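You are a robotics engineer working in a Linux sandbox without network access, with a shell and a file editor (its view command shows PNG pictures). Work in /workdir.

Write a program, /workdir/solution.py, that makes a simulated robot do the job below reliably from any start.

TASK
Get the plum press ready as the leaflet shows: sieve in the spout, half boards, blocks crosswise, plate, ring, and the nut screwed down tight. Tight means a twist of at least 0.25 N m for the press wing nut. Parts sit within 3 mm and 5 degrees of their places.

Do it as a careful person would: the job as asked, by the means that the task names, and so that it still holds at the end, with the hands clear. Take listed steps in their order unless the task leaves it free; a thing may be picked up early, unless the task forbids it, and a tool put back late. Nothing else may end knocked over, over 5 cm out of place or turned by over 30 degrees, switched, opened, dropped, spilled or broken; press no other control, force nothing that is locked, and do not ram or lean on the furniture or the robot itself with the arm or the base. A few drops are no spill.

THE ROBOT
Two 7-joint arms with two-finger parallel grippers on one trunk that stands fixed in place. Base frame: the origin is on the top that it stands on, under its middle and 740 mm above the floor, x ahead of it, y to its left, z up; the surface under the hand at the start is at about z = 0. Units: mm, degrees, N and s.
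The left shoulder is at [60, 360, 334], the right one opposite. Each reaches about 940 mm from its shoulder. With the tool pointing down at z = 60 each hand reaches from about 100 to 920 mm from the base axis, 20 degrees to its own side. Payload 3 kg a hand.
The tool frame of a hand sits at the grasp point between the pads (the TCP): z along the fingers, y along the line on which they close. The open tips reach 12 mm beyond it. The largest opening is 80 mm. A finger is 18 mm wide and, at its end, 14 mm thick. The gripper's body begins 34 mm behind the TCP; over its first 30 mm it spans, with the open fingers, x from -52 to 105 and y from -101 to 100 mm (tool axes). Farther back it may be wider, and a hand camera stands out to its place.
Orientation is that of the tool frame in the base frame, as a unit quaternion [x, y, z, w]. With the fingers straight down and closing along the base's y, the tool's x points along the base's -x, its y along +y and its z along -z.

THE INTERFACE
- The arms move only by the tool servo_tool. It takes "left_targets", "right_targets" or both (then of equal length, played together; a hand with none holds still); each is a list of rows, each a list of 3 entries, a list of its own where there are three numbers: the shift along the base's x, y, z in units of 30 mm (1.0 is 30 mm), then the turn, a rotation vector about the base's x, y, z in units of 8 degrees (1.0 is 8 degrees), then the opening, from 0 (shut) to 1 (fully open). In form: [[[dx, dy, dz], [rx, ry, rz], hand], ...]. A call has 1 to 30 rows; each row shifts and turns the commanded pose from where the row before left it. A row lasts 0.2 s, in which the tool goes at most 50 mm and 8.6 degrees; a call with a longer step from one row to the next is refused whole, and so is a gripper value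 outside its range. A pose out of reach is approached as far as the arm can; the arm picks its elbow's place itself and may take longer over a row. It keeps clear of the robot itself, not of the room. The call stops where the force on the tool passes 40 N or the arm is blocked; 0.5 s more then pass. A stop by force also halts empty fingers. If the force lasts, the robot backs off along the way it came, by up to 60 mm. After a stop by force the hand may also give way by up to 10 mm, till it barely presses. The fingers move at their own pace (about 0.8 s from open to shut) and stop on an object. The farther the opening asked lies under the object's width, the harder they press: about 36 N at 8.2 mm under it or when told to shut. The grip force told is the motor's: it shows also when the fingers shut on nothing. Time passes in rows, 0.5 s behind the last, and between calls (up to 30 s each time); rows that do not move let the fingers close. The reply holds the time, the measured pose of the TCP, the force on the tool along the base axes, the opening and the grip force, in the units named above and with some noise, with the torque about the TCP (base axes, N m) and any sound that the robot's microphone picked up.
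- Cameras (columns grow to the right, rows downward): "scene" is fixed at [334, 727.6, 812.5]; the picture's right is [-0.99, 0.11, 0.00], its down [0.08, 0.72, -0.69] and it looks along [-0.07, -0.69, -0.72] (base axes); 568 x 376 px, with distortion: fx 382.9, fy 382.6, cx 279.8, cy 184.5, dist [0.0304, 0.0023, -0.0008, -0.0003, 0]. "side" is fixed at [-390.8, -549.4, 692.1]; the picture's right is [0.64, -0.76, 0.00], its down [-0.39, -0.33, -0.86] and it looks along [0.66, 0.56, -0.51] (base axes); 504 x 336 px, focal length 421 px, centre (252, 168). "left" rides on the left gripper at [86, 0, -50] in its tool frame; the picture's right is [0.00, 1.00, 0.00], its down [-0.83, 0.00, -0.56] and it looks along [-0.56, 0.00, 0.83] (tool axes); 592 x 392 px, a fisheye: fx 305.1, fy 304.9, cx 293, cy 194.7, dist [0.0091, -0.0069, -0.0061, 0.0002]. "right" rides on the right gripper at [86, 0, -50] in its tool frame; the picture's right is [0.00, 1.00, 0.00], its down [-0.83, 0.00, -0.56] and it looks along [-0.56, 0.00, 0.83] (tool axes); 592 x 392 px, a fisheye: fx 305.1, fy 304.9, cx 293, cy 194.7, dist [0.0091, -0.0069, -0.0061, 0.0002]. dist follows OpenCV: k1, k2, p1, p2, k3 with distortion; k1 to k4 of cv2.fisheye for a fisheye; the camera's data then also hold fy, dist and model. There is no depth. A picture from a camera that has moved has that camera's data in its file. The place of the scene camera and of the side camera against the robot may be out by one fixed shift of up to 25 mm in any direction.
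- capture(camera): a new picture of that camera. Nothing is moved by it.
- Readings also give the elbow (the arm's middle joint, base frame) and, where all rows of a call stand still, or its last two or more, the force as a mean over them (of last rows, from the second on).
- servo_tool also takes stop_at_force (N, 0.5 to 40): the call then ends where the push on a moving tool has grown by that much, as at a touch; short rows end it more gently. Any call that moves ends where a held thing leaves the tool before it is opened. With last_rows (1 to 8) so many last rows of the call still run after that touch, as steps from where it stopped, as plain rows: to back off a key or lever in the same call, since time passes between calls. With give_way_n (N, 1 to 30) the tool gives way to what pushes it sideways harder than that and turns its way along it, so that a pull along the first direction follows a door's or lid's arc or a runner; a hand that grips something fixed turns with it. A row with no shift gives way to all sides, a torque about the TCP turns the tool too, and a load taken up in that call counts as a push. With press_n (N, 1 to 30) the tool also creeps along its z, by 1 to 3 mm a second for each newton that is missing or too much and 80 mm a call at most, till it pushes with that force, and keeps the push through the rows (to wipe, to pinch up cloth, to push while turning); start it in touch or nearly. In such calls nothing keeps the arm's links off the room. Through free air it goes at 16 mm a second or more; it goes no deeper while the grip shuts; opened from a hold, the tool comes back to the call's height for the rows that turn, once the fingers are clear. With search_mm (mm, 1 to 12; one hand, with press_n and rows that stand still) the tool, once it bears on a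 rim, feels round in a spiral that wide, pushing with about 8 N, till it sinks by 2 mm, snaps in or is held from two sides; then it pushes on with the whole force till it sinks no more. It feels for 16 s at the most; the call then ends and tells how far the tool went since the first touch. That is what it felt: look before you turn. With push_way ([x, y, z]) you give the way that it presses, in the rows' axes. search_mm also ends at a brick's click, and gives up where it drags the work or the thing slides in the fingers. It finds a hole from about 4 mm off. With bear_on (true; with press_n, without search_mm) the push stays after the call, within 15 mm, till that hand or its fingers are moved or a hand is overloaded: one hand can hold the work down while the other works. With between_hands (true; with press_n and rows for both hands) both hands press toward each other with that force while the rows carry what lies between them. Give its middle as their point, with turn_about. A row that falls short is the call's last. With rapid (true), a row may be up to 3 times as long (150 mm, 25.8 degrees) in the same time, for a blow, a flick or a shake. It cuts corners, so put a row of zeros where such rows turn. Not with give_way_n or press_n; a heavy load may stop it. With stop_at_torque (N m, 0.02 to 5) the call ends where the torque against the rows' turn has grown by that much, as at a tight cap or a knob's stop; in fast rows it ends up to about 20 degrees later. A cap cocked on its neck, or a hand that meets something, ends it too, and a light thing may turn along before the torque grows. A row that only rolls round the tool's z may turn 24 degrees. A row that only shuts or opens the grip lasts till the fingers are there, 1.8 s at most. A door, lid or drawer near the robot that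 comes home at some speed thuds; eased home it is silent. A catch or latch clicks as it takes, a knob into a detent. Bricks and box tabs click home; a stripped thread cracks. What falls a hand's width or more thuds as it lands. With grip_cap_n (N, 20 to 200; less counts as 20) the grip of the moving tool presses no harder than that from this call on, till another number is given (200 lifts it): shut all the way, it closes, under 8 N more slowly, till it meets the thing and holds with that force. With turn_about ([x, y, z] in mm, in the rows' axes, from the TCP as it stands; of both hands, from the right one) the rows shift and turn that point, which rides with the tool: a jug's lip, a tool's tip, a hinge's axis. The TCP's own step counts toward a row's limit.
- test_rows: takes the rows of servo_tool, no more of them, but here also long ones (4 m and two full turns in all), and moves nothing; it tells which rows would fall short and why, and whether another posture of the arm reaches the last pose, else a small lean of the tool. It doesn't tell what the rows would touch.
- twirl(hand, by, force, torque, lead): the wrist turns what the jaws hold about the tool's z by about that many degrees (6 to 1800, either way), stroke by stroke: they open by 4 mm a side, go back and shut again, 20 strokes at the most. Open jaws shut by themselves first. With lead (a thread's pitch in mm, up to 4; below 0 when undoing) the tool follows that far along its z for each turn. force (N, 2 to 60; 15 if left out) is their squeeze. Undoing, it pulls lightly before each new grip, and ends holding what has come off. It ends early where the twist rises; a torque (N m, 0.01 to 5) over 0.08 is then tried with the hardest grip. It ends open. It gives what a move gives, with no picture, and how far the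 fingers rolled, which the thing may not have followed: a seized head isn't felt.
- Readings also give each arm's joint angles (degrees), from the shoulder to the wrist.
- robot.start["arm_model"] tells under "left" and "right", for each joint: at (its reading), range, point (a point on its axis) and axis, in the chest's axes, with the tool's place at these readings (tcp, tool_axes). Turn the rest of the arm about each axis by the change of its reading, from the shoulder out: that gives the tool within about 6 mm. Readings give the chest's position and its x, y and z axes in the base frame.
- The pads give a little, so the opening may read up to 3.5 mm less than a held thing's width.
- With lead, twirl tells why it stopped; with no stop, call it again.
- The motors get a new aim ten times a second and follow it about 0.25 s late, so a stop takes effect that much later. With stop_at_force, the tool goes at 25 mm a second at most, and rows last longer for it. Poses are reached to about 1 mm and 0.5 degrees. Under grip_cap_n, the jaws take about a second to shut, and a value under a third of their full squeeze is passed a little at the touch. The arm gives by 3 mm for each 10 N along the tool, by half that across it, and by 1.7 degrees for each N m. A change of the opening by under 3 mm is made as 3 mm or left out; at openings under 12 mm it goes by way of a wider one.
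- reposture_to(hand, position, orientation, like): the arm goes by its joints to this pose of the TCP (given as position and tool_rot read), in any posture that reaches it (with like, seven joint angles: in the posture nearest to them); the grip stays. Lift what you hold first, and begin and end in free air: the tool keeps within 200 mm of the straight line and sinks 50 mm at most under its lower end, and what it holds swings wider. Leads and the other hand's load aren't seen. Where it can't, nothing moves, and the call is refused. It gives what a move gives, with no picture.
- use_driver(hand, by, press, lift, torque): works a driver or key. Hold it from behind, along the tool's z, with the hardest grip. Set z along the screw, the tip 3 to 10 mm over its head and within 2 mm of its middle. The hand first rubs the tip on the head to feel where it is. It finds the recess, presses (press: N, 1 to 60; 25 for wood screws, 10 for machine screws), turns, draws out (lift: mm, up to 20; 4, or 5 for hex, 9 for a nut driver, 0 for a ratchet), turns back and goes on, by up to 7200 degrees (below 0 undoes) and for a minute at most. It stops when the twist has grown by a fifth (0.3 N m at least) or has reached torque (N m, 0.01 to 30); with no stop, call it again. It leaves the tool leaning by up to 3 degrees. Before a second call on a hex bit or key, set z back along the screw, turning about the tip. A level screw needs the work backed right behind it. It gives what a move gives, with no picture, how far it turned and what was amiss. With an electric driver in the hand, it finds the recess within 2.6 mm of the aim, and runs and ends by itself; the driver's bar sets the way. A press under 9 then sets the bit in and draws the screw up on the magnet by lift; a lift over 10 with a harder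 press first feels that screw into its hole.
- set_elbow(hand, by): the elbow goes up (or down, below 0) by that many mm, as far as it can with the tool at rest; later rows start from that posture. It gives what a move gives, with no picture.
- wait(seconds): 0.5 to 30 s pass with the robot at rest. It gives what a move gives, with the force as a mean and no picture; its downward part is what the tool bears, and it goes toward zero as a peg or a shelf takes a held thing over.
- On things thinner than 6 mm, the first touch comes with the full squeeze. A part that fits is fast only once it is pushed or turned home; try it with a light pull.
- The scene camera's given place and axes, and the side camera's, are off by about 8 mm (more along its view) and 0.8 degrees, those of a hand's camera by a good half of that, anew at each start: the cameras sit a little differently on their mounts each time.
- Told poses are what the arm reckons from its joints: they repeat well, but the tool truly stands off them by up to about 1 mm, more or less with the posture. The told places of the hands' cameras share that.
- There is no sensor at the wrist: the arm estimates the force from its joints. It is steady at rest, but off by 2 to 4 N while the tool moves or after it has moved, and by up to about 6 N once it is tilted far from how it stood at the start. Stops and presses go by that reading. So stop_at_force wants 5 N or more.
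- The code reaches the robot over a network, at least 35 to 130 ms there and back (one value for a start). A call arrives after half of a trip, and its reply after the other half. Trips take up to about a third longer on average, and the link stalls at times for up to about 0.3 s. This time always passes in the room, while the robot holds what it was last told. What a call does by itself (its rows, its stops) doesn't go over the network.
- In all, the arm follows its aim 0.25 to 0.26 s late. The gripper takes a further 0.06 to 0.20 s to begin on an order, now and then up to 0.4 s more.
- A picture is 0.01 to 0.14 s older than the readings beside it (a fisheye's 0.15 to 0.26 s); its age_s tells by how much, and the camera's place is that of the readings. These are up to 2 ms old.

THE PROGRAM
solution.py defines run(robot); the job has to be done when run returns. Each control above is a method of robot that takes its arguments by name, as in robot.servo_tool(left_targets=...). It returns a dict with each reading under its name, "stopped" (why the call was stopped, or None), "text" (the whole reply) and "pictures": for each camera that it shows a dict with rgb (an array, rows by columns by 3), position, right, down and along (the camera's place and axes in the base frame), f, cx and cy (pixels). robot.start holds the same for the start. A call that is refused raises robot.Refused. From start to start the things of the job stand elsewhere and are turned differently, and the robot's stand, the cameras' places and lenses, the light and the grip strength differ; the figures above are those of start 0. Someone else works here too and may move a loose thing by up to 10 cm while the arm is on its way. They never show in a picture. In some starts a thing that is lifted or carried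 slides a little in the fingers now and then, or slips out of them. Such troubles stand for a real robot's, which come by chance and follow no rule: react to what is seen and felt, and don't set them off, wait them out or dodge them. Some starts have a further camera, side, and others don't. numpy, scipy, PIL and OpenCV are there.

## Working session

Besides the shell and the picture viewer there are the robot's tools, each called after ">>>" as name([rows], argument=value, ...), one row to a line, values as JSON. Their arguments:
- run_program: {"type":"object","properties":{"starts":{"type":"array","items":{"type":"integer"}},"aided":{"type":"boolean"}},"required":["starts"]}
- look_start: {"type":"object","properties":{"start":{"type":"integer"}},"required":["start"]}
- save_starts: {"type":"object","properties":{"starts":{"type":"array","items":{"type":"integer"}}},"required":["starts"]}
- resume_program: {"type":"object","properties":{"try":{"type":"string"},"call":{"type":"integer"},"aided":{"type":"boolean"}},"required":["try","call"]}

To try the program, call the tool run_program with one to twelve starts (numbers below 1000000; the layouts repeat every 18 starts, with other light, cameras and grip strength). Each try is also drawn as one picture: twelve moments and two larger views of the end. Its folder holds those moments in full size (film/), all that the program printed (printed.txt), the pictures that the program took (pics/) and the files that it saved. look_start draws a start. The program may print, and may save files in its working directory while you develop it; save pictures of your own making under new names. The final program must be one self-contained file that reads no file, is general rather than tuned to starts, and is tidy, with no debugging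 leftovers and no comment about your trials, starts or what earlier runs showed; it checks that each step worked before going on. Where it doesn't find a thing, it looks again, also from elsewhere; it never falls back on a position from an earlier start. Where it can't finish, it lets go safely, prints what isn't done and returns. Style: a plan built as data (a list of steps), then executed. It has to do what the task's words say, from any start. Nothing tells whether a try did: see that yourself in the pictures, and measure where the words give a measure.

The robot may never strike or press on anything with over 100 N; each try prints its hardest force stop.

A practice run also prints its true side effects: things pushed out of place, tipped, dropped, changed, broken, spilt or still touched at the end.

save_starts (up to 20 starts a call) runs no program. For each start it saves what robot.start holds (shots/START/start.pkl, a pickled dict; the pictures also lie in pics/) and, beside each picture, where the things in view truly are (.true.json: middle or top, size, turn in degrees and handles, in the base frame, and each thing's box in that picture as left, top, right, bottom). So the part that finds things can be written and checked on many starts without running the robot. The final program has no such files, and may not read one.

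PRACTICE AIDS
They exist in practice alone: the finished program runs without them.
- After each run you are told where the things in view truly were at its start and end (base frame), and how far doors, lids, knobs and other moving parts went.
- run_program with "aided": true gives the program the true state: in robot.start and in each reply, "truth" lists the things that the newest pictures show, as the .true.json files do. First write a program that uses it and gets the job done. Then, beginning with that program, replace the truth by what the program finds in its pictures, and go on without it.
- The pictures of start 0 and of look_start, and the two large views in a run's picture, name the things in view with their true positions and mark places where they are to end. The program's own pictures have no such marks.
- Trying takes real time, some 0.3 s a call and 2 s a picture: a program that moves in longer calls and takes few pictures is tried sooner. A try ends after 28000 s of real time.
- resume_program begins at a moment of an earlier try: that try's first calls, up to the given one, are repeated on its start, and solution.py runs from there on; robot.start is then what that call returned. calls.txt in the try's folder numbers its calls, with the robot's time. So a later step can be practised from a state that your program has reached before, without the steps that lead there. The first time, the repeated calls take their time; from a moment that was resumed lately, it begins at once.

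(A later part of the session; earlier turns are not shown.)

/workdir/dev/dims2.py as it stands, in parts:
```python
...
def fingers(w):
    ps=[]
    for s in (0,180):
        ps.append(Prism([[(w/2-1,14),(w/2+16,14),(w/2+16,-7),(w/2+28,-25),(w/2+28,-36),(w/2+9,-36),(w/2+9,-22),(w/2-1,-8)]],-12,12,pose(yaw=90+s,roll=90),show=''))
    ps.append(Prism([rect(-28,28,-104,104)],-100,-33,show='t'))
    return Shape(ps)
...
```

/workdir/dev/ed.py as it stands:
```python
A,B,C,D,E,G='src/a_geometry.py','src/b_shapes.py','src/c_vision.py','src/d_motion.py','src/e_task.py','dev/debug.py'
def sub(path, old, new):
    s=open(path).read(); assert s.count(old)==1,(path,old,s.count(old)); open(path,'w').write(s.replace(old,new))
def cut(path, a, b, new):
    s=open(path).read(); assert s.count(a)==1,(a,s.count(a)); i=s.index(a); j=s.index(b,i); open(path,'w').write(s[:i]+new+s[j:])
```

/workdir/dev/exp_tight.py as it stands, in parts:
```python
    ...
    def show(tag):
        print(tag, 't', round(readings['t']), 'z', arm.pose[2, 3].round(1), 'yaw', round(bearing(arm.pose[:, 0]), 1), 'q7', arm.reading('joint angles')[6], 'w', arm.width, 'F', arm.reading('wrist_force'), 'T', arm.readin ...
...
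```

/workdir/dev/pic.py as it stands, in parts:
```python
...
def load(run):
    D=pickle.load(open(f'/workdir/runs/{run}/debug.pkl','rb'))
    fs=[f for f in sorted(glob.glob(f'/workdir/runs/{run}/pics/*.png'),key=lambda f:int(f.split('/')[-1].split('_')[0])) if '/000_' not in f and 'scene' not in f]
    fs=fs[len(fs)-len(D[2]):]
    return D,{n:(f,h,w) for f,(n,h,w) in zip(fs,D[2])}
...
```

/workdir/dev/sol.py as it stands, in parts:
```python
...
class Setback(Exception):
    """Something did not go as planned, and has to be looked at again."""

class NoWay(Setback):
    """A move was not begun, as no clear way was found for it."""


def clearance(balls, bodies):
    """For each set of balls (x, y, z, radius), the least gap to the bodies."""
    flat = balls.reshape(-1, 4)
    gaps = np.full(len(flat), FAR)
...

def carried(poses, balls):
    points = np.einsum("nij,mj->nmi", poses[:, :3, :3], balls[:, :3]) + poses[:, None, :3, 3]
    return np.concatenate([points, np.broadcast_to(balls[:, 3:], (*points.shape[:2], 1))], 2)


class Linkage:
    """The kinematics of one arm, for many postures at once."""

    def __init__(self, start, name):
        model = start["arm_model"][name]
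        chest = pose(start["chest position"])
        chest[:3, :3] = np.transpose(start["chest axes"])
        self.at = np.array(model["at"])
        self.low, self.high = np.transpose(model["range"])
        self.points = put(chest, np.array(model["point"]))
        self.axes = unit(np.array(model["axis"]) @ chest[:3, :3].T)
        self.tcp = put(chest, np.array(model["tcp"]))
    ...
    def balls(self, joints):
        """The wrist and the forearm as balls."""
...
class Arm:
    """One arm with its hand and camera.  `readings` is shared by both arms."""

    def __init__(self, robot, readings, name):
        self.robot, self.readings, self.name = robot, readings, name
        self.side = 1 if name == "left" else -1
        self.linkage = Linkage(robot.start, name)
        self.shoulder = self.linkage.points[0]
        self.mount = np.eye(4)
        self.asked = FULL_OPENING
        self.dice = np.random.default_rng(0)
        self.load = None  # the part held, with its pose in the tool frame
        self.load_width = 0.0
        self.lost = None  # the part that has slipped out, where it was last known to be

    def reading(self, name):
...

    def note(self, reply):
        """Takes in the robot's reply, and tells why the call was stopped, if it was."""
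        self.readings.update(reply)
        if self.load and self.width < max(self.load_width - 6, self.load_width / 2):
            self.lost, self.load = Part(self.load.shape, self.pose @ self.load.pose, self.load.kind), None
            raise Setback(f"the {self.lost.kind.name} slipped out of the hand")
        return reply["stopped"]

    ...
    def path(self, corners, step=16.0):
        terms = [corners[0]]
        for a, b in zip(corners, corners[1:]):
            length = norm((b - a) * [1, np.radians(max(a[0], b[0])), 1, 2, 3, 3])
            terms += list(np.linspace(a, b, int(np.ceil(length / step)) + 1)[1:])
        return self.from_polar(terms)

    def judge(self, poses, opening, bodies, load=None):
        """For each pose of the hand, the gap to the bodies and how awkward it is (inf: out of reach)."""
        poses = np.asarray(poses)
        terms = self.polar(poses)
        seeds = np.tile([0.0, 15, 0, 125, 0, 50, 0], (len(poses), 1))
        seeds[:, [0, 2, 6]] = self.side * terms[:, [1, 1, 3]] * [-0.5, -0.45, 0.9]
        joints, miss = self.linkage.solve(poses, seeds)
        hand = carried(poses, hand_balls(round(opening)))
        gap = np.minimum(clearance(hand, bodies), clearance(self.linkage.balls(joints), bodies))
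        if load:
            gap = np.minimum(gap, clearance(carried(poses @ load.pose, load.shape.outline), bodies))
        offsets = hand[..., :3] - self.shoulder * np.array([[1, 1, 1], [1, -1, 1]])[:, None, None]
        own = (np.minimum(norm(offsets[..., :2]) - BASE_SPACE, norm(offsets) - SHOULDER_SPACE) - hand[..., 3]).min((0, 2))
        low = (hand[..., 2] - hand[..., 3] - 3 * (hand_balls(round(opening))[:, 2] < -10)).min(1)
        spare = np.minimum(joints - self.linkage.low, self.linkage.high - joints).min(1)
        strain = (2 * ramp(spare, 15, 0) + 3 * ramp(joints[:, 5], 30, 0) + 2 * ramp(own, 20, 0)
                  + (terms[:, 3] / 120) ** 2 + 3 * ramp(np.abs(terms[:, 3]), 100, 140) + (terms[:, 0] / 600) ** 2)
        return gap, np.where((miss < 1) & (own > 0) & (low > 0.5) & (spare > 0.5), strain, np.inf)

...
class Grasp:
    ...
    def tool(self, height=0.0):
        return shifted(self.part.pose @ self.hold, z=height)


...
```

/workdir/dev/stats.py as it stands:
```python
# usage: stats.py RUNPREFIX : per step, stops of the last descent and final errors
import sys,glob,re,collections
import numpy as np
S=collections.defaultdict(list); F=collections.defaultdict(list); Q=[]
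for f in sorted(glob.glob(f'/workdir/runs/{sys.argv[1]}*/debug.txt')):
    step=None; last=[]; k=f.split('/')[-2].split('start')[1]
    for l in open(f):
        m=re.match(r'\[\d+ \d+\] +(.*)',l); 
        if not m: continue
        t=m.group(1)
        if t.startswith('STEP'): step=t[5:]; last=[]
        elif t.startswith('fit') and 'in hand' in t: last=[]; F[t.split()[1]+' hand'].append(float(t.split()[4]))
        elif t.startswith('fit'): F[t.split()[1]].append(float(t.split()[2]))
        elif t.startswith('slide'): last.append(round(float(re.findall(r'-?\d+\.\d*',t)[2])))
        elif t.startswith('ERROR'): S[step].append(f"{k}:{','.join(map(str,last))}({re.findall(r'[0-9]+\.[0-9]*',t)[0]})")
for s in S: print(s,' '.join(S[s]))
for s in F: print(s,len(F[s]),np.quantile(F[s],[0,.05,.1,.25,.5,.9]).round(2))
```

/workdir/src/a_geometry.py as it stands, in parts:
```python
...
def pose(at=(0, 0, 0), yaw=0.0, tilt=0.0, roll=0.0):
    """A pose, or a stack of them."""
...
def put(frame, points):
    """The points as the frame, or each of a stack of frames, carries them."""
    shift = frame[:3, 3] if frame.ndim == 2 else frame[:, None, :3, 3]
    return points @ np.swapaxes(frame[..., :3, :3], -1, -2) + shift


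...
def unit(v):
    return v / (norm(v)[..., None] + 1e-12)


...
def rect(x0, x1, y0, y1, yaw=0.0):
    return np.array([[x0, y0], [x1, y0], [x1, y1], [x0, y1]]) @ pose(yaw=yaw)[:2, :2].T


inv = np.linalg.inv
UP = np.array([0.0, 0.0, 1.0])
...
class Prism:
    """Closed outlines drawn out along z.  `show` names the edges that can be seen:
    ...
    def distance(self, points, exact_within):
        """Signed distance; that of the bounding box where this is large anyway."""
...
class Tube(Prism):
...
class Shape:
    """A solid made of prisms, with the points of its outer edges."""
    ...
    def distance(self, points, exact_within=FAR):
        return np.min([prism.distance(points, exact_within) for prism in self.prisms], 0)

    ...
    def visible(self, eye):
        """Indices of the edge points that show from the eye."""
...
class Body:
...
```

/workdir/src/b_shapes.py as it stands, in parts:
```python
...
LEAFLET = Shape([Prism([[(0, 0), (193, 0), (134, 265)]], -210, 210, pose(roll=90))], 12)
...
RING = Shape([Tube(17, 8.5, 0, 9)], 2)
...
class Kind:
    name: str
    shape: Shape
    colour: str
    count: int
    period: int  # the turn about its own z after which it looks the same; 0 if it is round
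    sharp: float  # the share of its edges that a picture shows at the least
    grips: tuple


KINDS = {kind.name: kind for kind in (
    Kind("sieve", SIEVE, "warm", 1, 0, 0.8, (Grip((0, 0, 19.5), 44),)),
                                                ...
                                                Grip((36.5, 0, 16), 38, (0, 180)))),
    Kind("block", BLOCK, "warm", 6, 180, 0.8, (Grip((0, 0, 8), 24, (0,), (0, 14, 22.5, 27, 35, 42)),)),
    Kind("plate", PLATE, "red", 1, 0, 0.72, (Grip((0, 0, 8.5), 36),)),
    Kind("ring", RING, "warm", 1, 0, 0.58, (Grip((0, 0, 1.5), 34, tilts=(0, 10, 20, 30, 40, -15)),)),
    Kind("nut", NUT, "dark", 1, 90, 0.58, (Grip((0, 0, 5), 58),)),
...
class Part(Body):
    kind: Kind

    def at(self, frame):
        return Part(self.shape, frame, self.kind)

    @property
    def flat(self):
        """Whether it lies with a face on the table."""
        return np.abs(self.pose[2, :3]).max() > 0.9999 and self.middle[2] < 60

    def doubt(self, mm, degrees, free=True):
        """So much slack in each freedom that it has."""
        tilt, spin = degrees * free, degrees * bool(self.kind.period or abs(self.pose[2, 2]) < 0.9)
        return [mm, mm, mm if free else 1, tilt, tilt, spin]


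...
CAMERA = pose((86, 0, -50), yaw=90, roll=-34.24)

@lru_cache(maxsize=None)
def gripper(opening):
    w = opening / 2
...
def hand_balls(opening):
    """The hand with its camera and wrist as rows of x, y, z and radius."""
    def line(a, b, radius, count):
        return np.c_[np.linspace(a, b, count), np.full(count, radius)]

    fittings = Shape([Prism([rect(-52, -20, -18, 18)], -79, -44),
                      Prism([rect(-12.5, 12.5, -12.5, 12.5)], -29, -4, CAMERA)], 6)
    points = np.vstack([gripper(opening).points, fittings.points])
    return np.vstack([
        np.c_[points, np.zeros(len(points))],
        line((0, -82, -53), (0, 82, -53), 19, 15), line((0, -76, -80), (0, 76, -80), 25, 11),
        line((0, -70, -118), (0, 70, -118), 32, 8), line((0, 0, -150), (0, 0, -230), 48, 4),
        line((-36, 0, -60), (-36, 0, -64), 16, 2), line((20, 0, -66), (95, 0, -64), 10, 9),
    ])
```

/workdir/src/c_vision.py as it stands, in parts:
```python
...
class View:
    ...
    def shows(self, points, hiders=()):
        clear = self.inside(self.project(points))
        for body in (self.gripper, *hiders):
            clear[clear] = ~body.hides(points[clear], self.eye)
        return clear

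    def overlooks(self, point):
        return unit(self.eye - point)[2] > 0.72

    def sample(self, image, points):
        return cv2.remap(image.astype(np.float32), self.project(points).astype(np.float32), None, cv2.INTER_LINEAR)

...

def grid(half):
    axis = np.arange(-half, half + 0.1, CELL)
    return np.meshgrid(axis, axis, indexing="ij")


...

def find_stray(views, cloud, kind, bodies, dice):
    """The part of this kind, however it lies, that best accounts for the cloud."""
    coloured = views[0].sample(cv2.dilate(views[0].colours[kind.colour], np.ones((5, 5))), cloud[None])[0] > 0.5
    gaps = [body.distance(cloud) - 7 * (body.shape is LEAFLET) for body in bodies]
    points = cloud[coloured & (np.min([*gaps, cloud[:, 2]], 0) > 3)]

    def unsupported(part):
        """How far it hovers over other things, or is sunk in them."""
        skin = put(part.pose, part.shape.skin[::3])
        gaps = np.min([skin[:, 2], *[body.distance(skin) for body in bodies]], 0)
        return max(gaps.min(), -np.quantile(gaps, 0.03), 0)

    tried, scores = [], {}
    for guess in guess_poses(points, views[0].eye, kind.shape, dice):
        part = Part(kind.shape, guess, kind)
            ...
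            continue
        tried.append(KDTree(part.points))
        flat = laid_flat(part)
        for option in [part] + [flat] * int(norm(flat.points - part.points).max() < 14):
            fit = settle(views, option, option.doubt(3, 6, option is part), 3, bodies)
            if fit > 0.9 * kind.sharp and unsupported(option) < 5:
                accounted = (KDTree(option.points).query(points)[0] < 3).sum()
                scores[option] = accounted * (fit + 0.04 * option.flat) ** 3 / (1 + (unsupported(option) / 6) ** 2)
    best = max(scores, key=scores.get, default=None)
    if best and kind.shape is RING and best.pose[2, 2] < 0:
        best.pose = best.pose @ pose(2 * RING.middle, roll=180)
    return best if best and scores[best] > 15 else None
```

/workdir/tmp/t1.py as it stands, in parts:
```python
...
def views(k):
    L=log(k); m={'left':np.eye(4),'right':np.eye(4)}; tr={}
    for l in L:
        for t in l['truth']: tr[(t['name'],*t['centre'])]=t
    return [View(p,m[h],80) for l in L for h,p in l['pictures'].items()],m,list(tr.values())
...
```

View /workdir/start0/pics/000_scene.png

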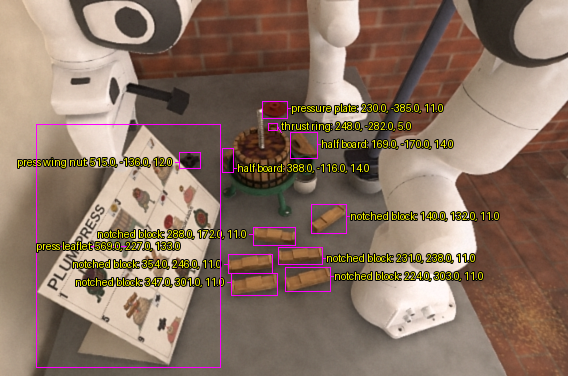

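```bash
cd /workdir && cp -r src tmp/src_before_hunt && python dev/stats.py 021 | tail -14; grep -h "SETBACK" runs/021*/debug.txt runs/019*/debug.txt | sed 's/^\[[0-9 ]*\] //' | sed 's/[0-9.]\+ mm and [0-9.]\+/X/' | sort | uniq -c | sort -rn; python - <<'E'
import sys; sys.path.insert(0,'dev')
import pickle,glob,collections
c=collections.defaultdict(list)
for f in sorted(glob.glob('runs/02[02]*/drops.pkl')):
    for d in pickle.load(open(f,'rb')):
        for e in d['new']: c[d['kind']].append((round(e['tilt']),round(e['centre'][2])))
for k in c: print(k,c[k])
E
```

```text
press 470 [0.53 0.81 0.83 0.87 0.89 0.93]
leaflet 60 [0.03 0.08 0.1  0.28 0.38 0.76]
sieve 20 [0.85 0.86 0.89 0.92 0.98 1.  ]
sieve hand 28 [0.84 0.89 0.91 0.94 0.96 1.  ]
board 53 [0.07 0.69 0.83 0.91 0.94 0.98]
board hand 91 [0.68 0.76 0.78 0.83 0.89 0.95]
block 155 [0.06 0.41 0.48 0.91 0.94 0.99]
block hand 226 [0.56 0.81 0.82 0.87 0.9  0.96]
plate 16 [0.77 0.79 0.8  0.82 0.86 0.9 ]
plate hand 27 [0.78 0.84 0.85 0.88 0.91 0.95]
ring 17 [0.71 0.76 0.78 0.81 0.84 0.95]
ring hand 24 [0.65 0.67 0.69 0.71 0.76 0.81]
nut 32 [0.55 0.6  0.64 0.7  0.75 0.81]
nut hand 23 [0.6  0.6  0.61 0.66 0.71 0.85]
     72 SETBACK Setback('the nut is not to be seen on the spindle')
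     20 SETBACK Setback('the block is not where it was')
     14 SETBACK Setback('the block had to be drawn into the open')
     12 SETBACK Setback('the sieve did not go in')
     10 SETBACK Setback('the board has to be taken another way')
      9 SETBACK Setback('the block slipped out of the hand')
      6 SETBACK Setback('the block has to be taken another way')
      4 SETBACK Setback('the board slipped out of the hand')
      4 SETBACK Setback('the board is not where it was')
      4 SETBACK Setback('the board had to be drawn into the open')
      3 SETBACK Setback('the plate did not go in')
      3 SETBACK Setback('the block was not caught')
      3 SETBACK Setback('the block is not to be seen in the hand')
      3 SETBACK Setback('the block has shifted')
      2 SETBACK Setback('the plate slipped out of the hand')
      2 SETBACK Setback('the block met something above the table')
      2 SETBACK Setback('the block has slid in the fingers')
      1 SETBACK _Quit()
      1 SETBACK Setback('the sieve is not where it was')
      1 SETBACK Setback('the ring slipped out of the hand')
      1 SETBACK Setback('the plate is not where it was')
      1 SETBACK Setback('the board has shifted')
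      1 SETBACK Setback('the board did not go in')
      1 SETBACK Setback('the block lies X degrees off')
      1 SETBACK Setback('no block is to be seen')
      1 SETBACK IndexError('list index out of range')
block [(4, 225), (90, 12), (9, 206), (0, 11), (180, 11), (90, 12), (0, 11), (90, 12), (0, 11), (0, 11), (180, 11), (0, 11), (0, 11), (0, 11), (90, 12), (0, 11), (180, 11), (0, 11), (180, 11), (0, 11), (90, 12), (90, 12), (0, 11), (0, 11), (0, 11), (0, 11), (0, 11), (85, 198), (0, 11), (85, 198), (90, 12), (90, 12), (90, 12), (0, 11)]
plate [(0, 11), (4, 14), (4, 14), (0, 11), (0, 11), (0, 11), (0, 11), (0, 11), (5, 14), (5, 14)]
ring [(0, 5), (0, 5), (0, 5), (174, 225), (0, 5), (180, 5), (180, 5), (180, 5), (180, 5), (0, 5), (54, 101), (0, 5)]
nut [(0, 12), (0, 12), (0, 12), (0, 12), (0, 12), (180, 12), (180, 12), (180, 12), (180, 12), (180, 12), (0, 12), (0, 12)]
sieve [(0, 99), (0, 190), (70, 20), (70, 20), (70, 184), (180, 15), (180, 15), (0, 15), (0, 15), (180, 15), (180, 15), (0, 179), (0, 15), (0, 99)]
board [(153, 13), (153, 13), (8, 183), (0, 14), (25, 25), (25, 25), (0, 14), (174, 178), (0, 14), (0, 14), (153, 13), (0, 14), (0, 14), (153, 13), (153, 13), (0, 14), (0, 14), (174, 178), (0, 14), (0, 14), (0, -726), (0, -726), (0, 14), (0, 14), (0, 14), (153, 13), (153, 13)]
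```

```bash
cd /workdir && cat > tmp/e1.py <<'E'
exec(open('dev/ed.py').read())
# ---- shapes
cut(B,'''@lru_cache(maxsize=None)
def hand_balls(opening):''','''        line((-36, 0, -60)''','''FITTINGS = [Prism([rect(-52, -20, -18, 18)], -79, -44), Prism([rect(-12.5, 12.5, -12.5, 12.5)], -29, -4, CAMERA)]


@lru_cache(maxsize=None)
def hand(opening):
    """The gripper with its camera and wrist, as the other hand has to go round it."""
    return Shape([*gripper(opening).prisms, *FITTINGS, Prism([rect(20, 100, -10, 10)], -76, -54),
                  Prism([rect(-32, 32, -102, 102)], -150, -100), Tube(50, 0, -290, -150)], 20)


def ball_line(a, b, radius, count):
    return np.c_[np.linspace(a, b, count), np.full(count, radius)]


HAND_BALLS = np.vstack([
    *[np.c_[shape.points, np.zeros(len(shape.points))] for shape in (gripper(40), Shape(FITTINGS, 6))],
    ball_line((0, -82, -53), (0, 82, -53), 19, 15), ball_line((0, -76, -80), (0, 76, -80), 25, 11),
    ball_line((0, -70, -118), (0, 70, -118), 32, 8), ball_line((0, 0, -150), (0, 0, -230), 48, 4),
    ball_line((-36, 0, -60), (-36, 0, -64), 16, 2), ball_line((20, 0, -66), (95, 0, -64), 10, 9),
])


def hand_balls(opening):
    """The hand with its camera and wrist as rows of x, y, z and radius; a stack of them for many openings."""
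    x, y, z, _ = HAND_BALLS.T
    spread = np.outer(np.sign(y) * (np.abs(x) < 10) * (z > -33.5), [0, 1, 0, 0])
    return HAND_BALLS + np.multiply.outer((opening - 40) / 2, spread)
''')
s=open(B).read(); i=s.index('        line((-36, 0, -60)'); open(B,'w').write(s[:i]+'\n\n')
sub(B,'''    def doubt(self''','''    @property
    def upright(self):
        return self.pose[2, 2] > 0.99

    def rolled(self, angle):
        middle = self.shape.middle
        return self.pose @ pose(middle, roll=angle) @ pose(-middle)

    def doubt(self''')
sub(B,'''    grips: tuple

''','''    grips: tuple
    rolls: tuple = (0, 180)  # the turns about its own x after which it looks much the same from above

''')
sub(B,"(0, 14, 22.5, 27, 35, 42)),)),","(0, 14, 22.5, 27, 35, 42)),), (0, 90, 180, 270)),")
sub(B,"tilts=(0, 10, 20, 30, 40, -15)),)),","tilts=(0, 10, 20, 30, 40, -15)),), (0,)),")

# ---- vision
cut(C,'def find_stray(','    def unsupported','''def find_stray(views, cloud, kind, bodies, dice):
    """The part of this kind, however it lies, that best accounts for the cloud, with its score."""
    coloured = views[0].sample(cv2.dilate(views[0].colours[kind.colour], np.ones((5, 5))), cloud[None])[0] > 0.5
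    gaps = [body.distance(cloud) - 7 * (body.shape is LEAFLET) for body in bodies]
    points = cloud[coloured & (np.min([*gaps, cloud[:, 2]], 0) > 3)]

''')
cut(C,'    best = max(scores, key','\n\n' if False else 'if best and scores[best] > 15 else None','''    best = max(scores, key=scores.get, default=None)
    if best and kind.shape is RING and best.pose[2, 2] < 0:
        best.pose = best.rolled(180)
    return best, scores.get(best, 0)''')
sub(C,'if best and scores[best] > 15 else None','')
sub(C,'''def grid(half):''','''def exposure(views, body, hiders):
    """The share of the body's near edges that the pictures can show."""
    shape, shares = body.shape, []
    for view in views:
        outside = (shape.points + 0.3 * (shape.face_a + shape.face_b))[shape.visible(put(inv(body.pose), view.eye))]
        shares.append(view.shows(put(body.pose, outside), hiders).mean() * view.overlooks(body.middle))
    return np.mean(shares)


def grid(half):''')

# ---- motion
cut(D,'def carried(','class Linkage','''def carried(poses, balls):
    points = put(poses, balls[..., :3])
    return np.concatenate([points, np.broadcast_to(balls[..., 3:], (*points.shape[:2], 1))], 2)


def above(tool, height):
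    """The tool, or a stack of them, drawn back upward in the plane of its fingers."""
    jaws = tool[..., :3, 1]
    return pose(height * unit(UP - jaws * jaws[..., 2:])) @ tool


def behind(tool, distance):
    return tool @ pose((0, 0, -distance))


''')
sub(D,'hand = carried(poses, hand_balls(round(opening)))\n        gap = np.minimum(clearance(hand, bodies)','balls = carried(poses, hand_balls(opening))\n        gap = np.minimum(clearance(balls, bodies)')
sub(D,'offsets = hand[..., :3]','offsets = balls[..., :3]')
sub(D,'SHOULDER_SPACE) - hand[..., 3])','SHOULDER_SPACE) - balls[..., 3])')
sub(D,'low = (hand[..., 2] - hand[..., 3] - 3 * (hand_balls(round(opening))[:, 2] < -10)).min(1)','low = (balls[..., 2] - balls[..., 3] - 3 * (HAND_BALLS[:, 2] < -10)).min(1)')
sub(D,'''    def note(self, reply):''','''    @property
    def held(self):
        """The load where it is now."""
        return self.load.at(self.pose @ self.load.pose)

    @property
    def bodies(self):
        return [Body(hand(round(self.width)), self.pose)] + ([self.held] if self.load else [])

    def note(self, reply):''')
sub(D,'''            self.lost, self.load = Part(self.load.shape, self.pose @ self.load.pose, self.load.kind), None
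            raise Setback(f"the {self.lost.kind.name} slipped out of the hand")''','''            part, self.load = self.held, None
            self.doubts.append(part.middle)
            raise Setback(f"the {part.kind.name} slipped out of the hand")''')
sub(D,'''        self.lost = None  # the part that has slipped out, where it was last known to be
''','')
sub(D,'''    """One arm with its hand and camera.  `readings` is shared by both arms."""

    def __init__(self, robot, readings, name):
        self.robot, self.readings, self.name = robot, readings, name''','''    """One arm with its hand and camera.  Both arms share the `readings`, and the `doubts`:
    the spots that have to be looked at again."""

    def __init__(self, robot, name, readings, doubts):
        self.robot, self.name, self.readings, self.doubts = robot, name, readings, doubts''')
sub(D,'''class NoWay(Setback):
    """A move was not begun, as no clear way was found for it."""
''','''class NoWay(Setback):
    """A move was not begun, as no clear way was found for it."""


class Hopeless(Setback):
    """Another attempt would not help."""
''')
E
python tmp/e1.py && tail -22 src/b_shapes.py && tail -8 src/c_vision.py && python - <<'E'
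import sys; exec(open('/workdir/src/a_geometry.py').read()+open('/workdir/src/b_shapes.py').read())
for o in (0,20,80):
    a=hand_balls(o); g=gripper(o).points
    from scipy.spatial import KDTree
    print(o,a.shape,KDTree(a[:,:3]).query(g)[0].max())
print(hand_balls(np.array([10,20.])).shape)
E
```

```text
                  Prism([rect(-32, 32, -102, 102)], -150, -100), Tube(50, 0, -290, -150)], 20)


def ball_line(a, b, radius, count):
    return np.c_[np.linspace(a, b, count), np.full(count, radius)]


HAND_BALLS = np.vstack([
    *[np.c_[shape.points, np.zeros(len(shape.points))] for shape in (gripper(40), Shape(FITTINGS, 6))],
    ball_line((0, -82, -53), (0, 82, -53), 19, 15), ball_line((0, -76, -80), (0, 76, -80), 25, 11),
    ball_line((0, -70, -118), (0, 70, -118), 32, 8), ball_line((0, 0, -150), (0, 0, -230), 48, 4),
    ball_line((-36, 0, -60), (-36, 0, -64), 16, 2), ball_line((20, 0, -66), (95, 0, -64), 10, 9),
])


def hand_balls(opening):
    """The hand with its camera and wrist as rows of x, y, z and radius; a stack of them for many openings."""
    x, y, z, _ = HAND_BALLS.T
    spread = np.outer(np.sign(y) * (np.abs(x) < 10) * (z > -33.5), [0, 1, 0, 0])
    return HAND_BALLS + np.multiply.outer((opening - 40) / 2, spread)


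                accounted = (KDTree(option.points).query(points)[0] < 3).sum()
                scores[option] = accounted * (fit + 0.04 * option.flat) ** 3 / (1 + (unsupported(option) / 6) ** 2)
    best = max(scores, key=scores.get, default=None)
    if best and kind.shape is RING and best.pose[2, 2] < 0:
        best.pose = best.rolled(180)
    return best, scores.get(best, 0)


0 (627, 4) 8.881784197001252e-15
20 (627, 4) 7.32410687763558e-15
80 (627, 4) 5.329070518200751e-15
(2, 627, 4)
```

```bash
cd /workdir && ls runs/021_start18 | head; grep -n "0.7" runs/021_start18/solution.py 2>/dev/null | grep -i fit; python - <<'E'
import glob,re,collections,numpy as np
F=collections.defaultdict(list)
for f in glob.glob('/workdir/runs/02[1]*/debug.txt')+glob.glob('/workdir/runs/019*/debug.txt'):
    L=open(f).read().split('\n')
    for i,l in enumerate(L):
        if 'ERROR' in l:
            t=L[i-2].split('] ')[1].split()
            F[t[1]].append(float(t[2]))
for k in F: print(k,len(F[k]),np.sort(F[k])[:5])
E
```

```text
calls.txt
debug.pkl
debug.txt
film
film.png
pics
printed.txt
solution.py
570:    return [part for part in parts if part.fit > 0.7]
1035:        if fit < 0.75 * load.kind.sharp:
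sieve 18 [0.93 0.95 0.96 0.98 0.98]
board 36 [0.77 0.81 0.82 0.9  0.92]
block 106 [0.68 0.83 0.84 0.86 0.88]
plate 15 [0.67 0.73 0.77 0.78 0.8 ]
ring 15 [0.81 0.81 0.88 0.9  0.92]
nut 15 [0.7  0.73 0.73 0.73 0.74]
```

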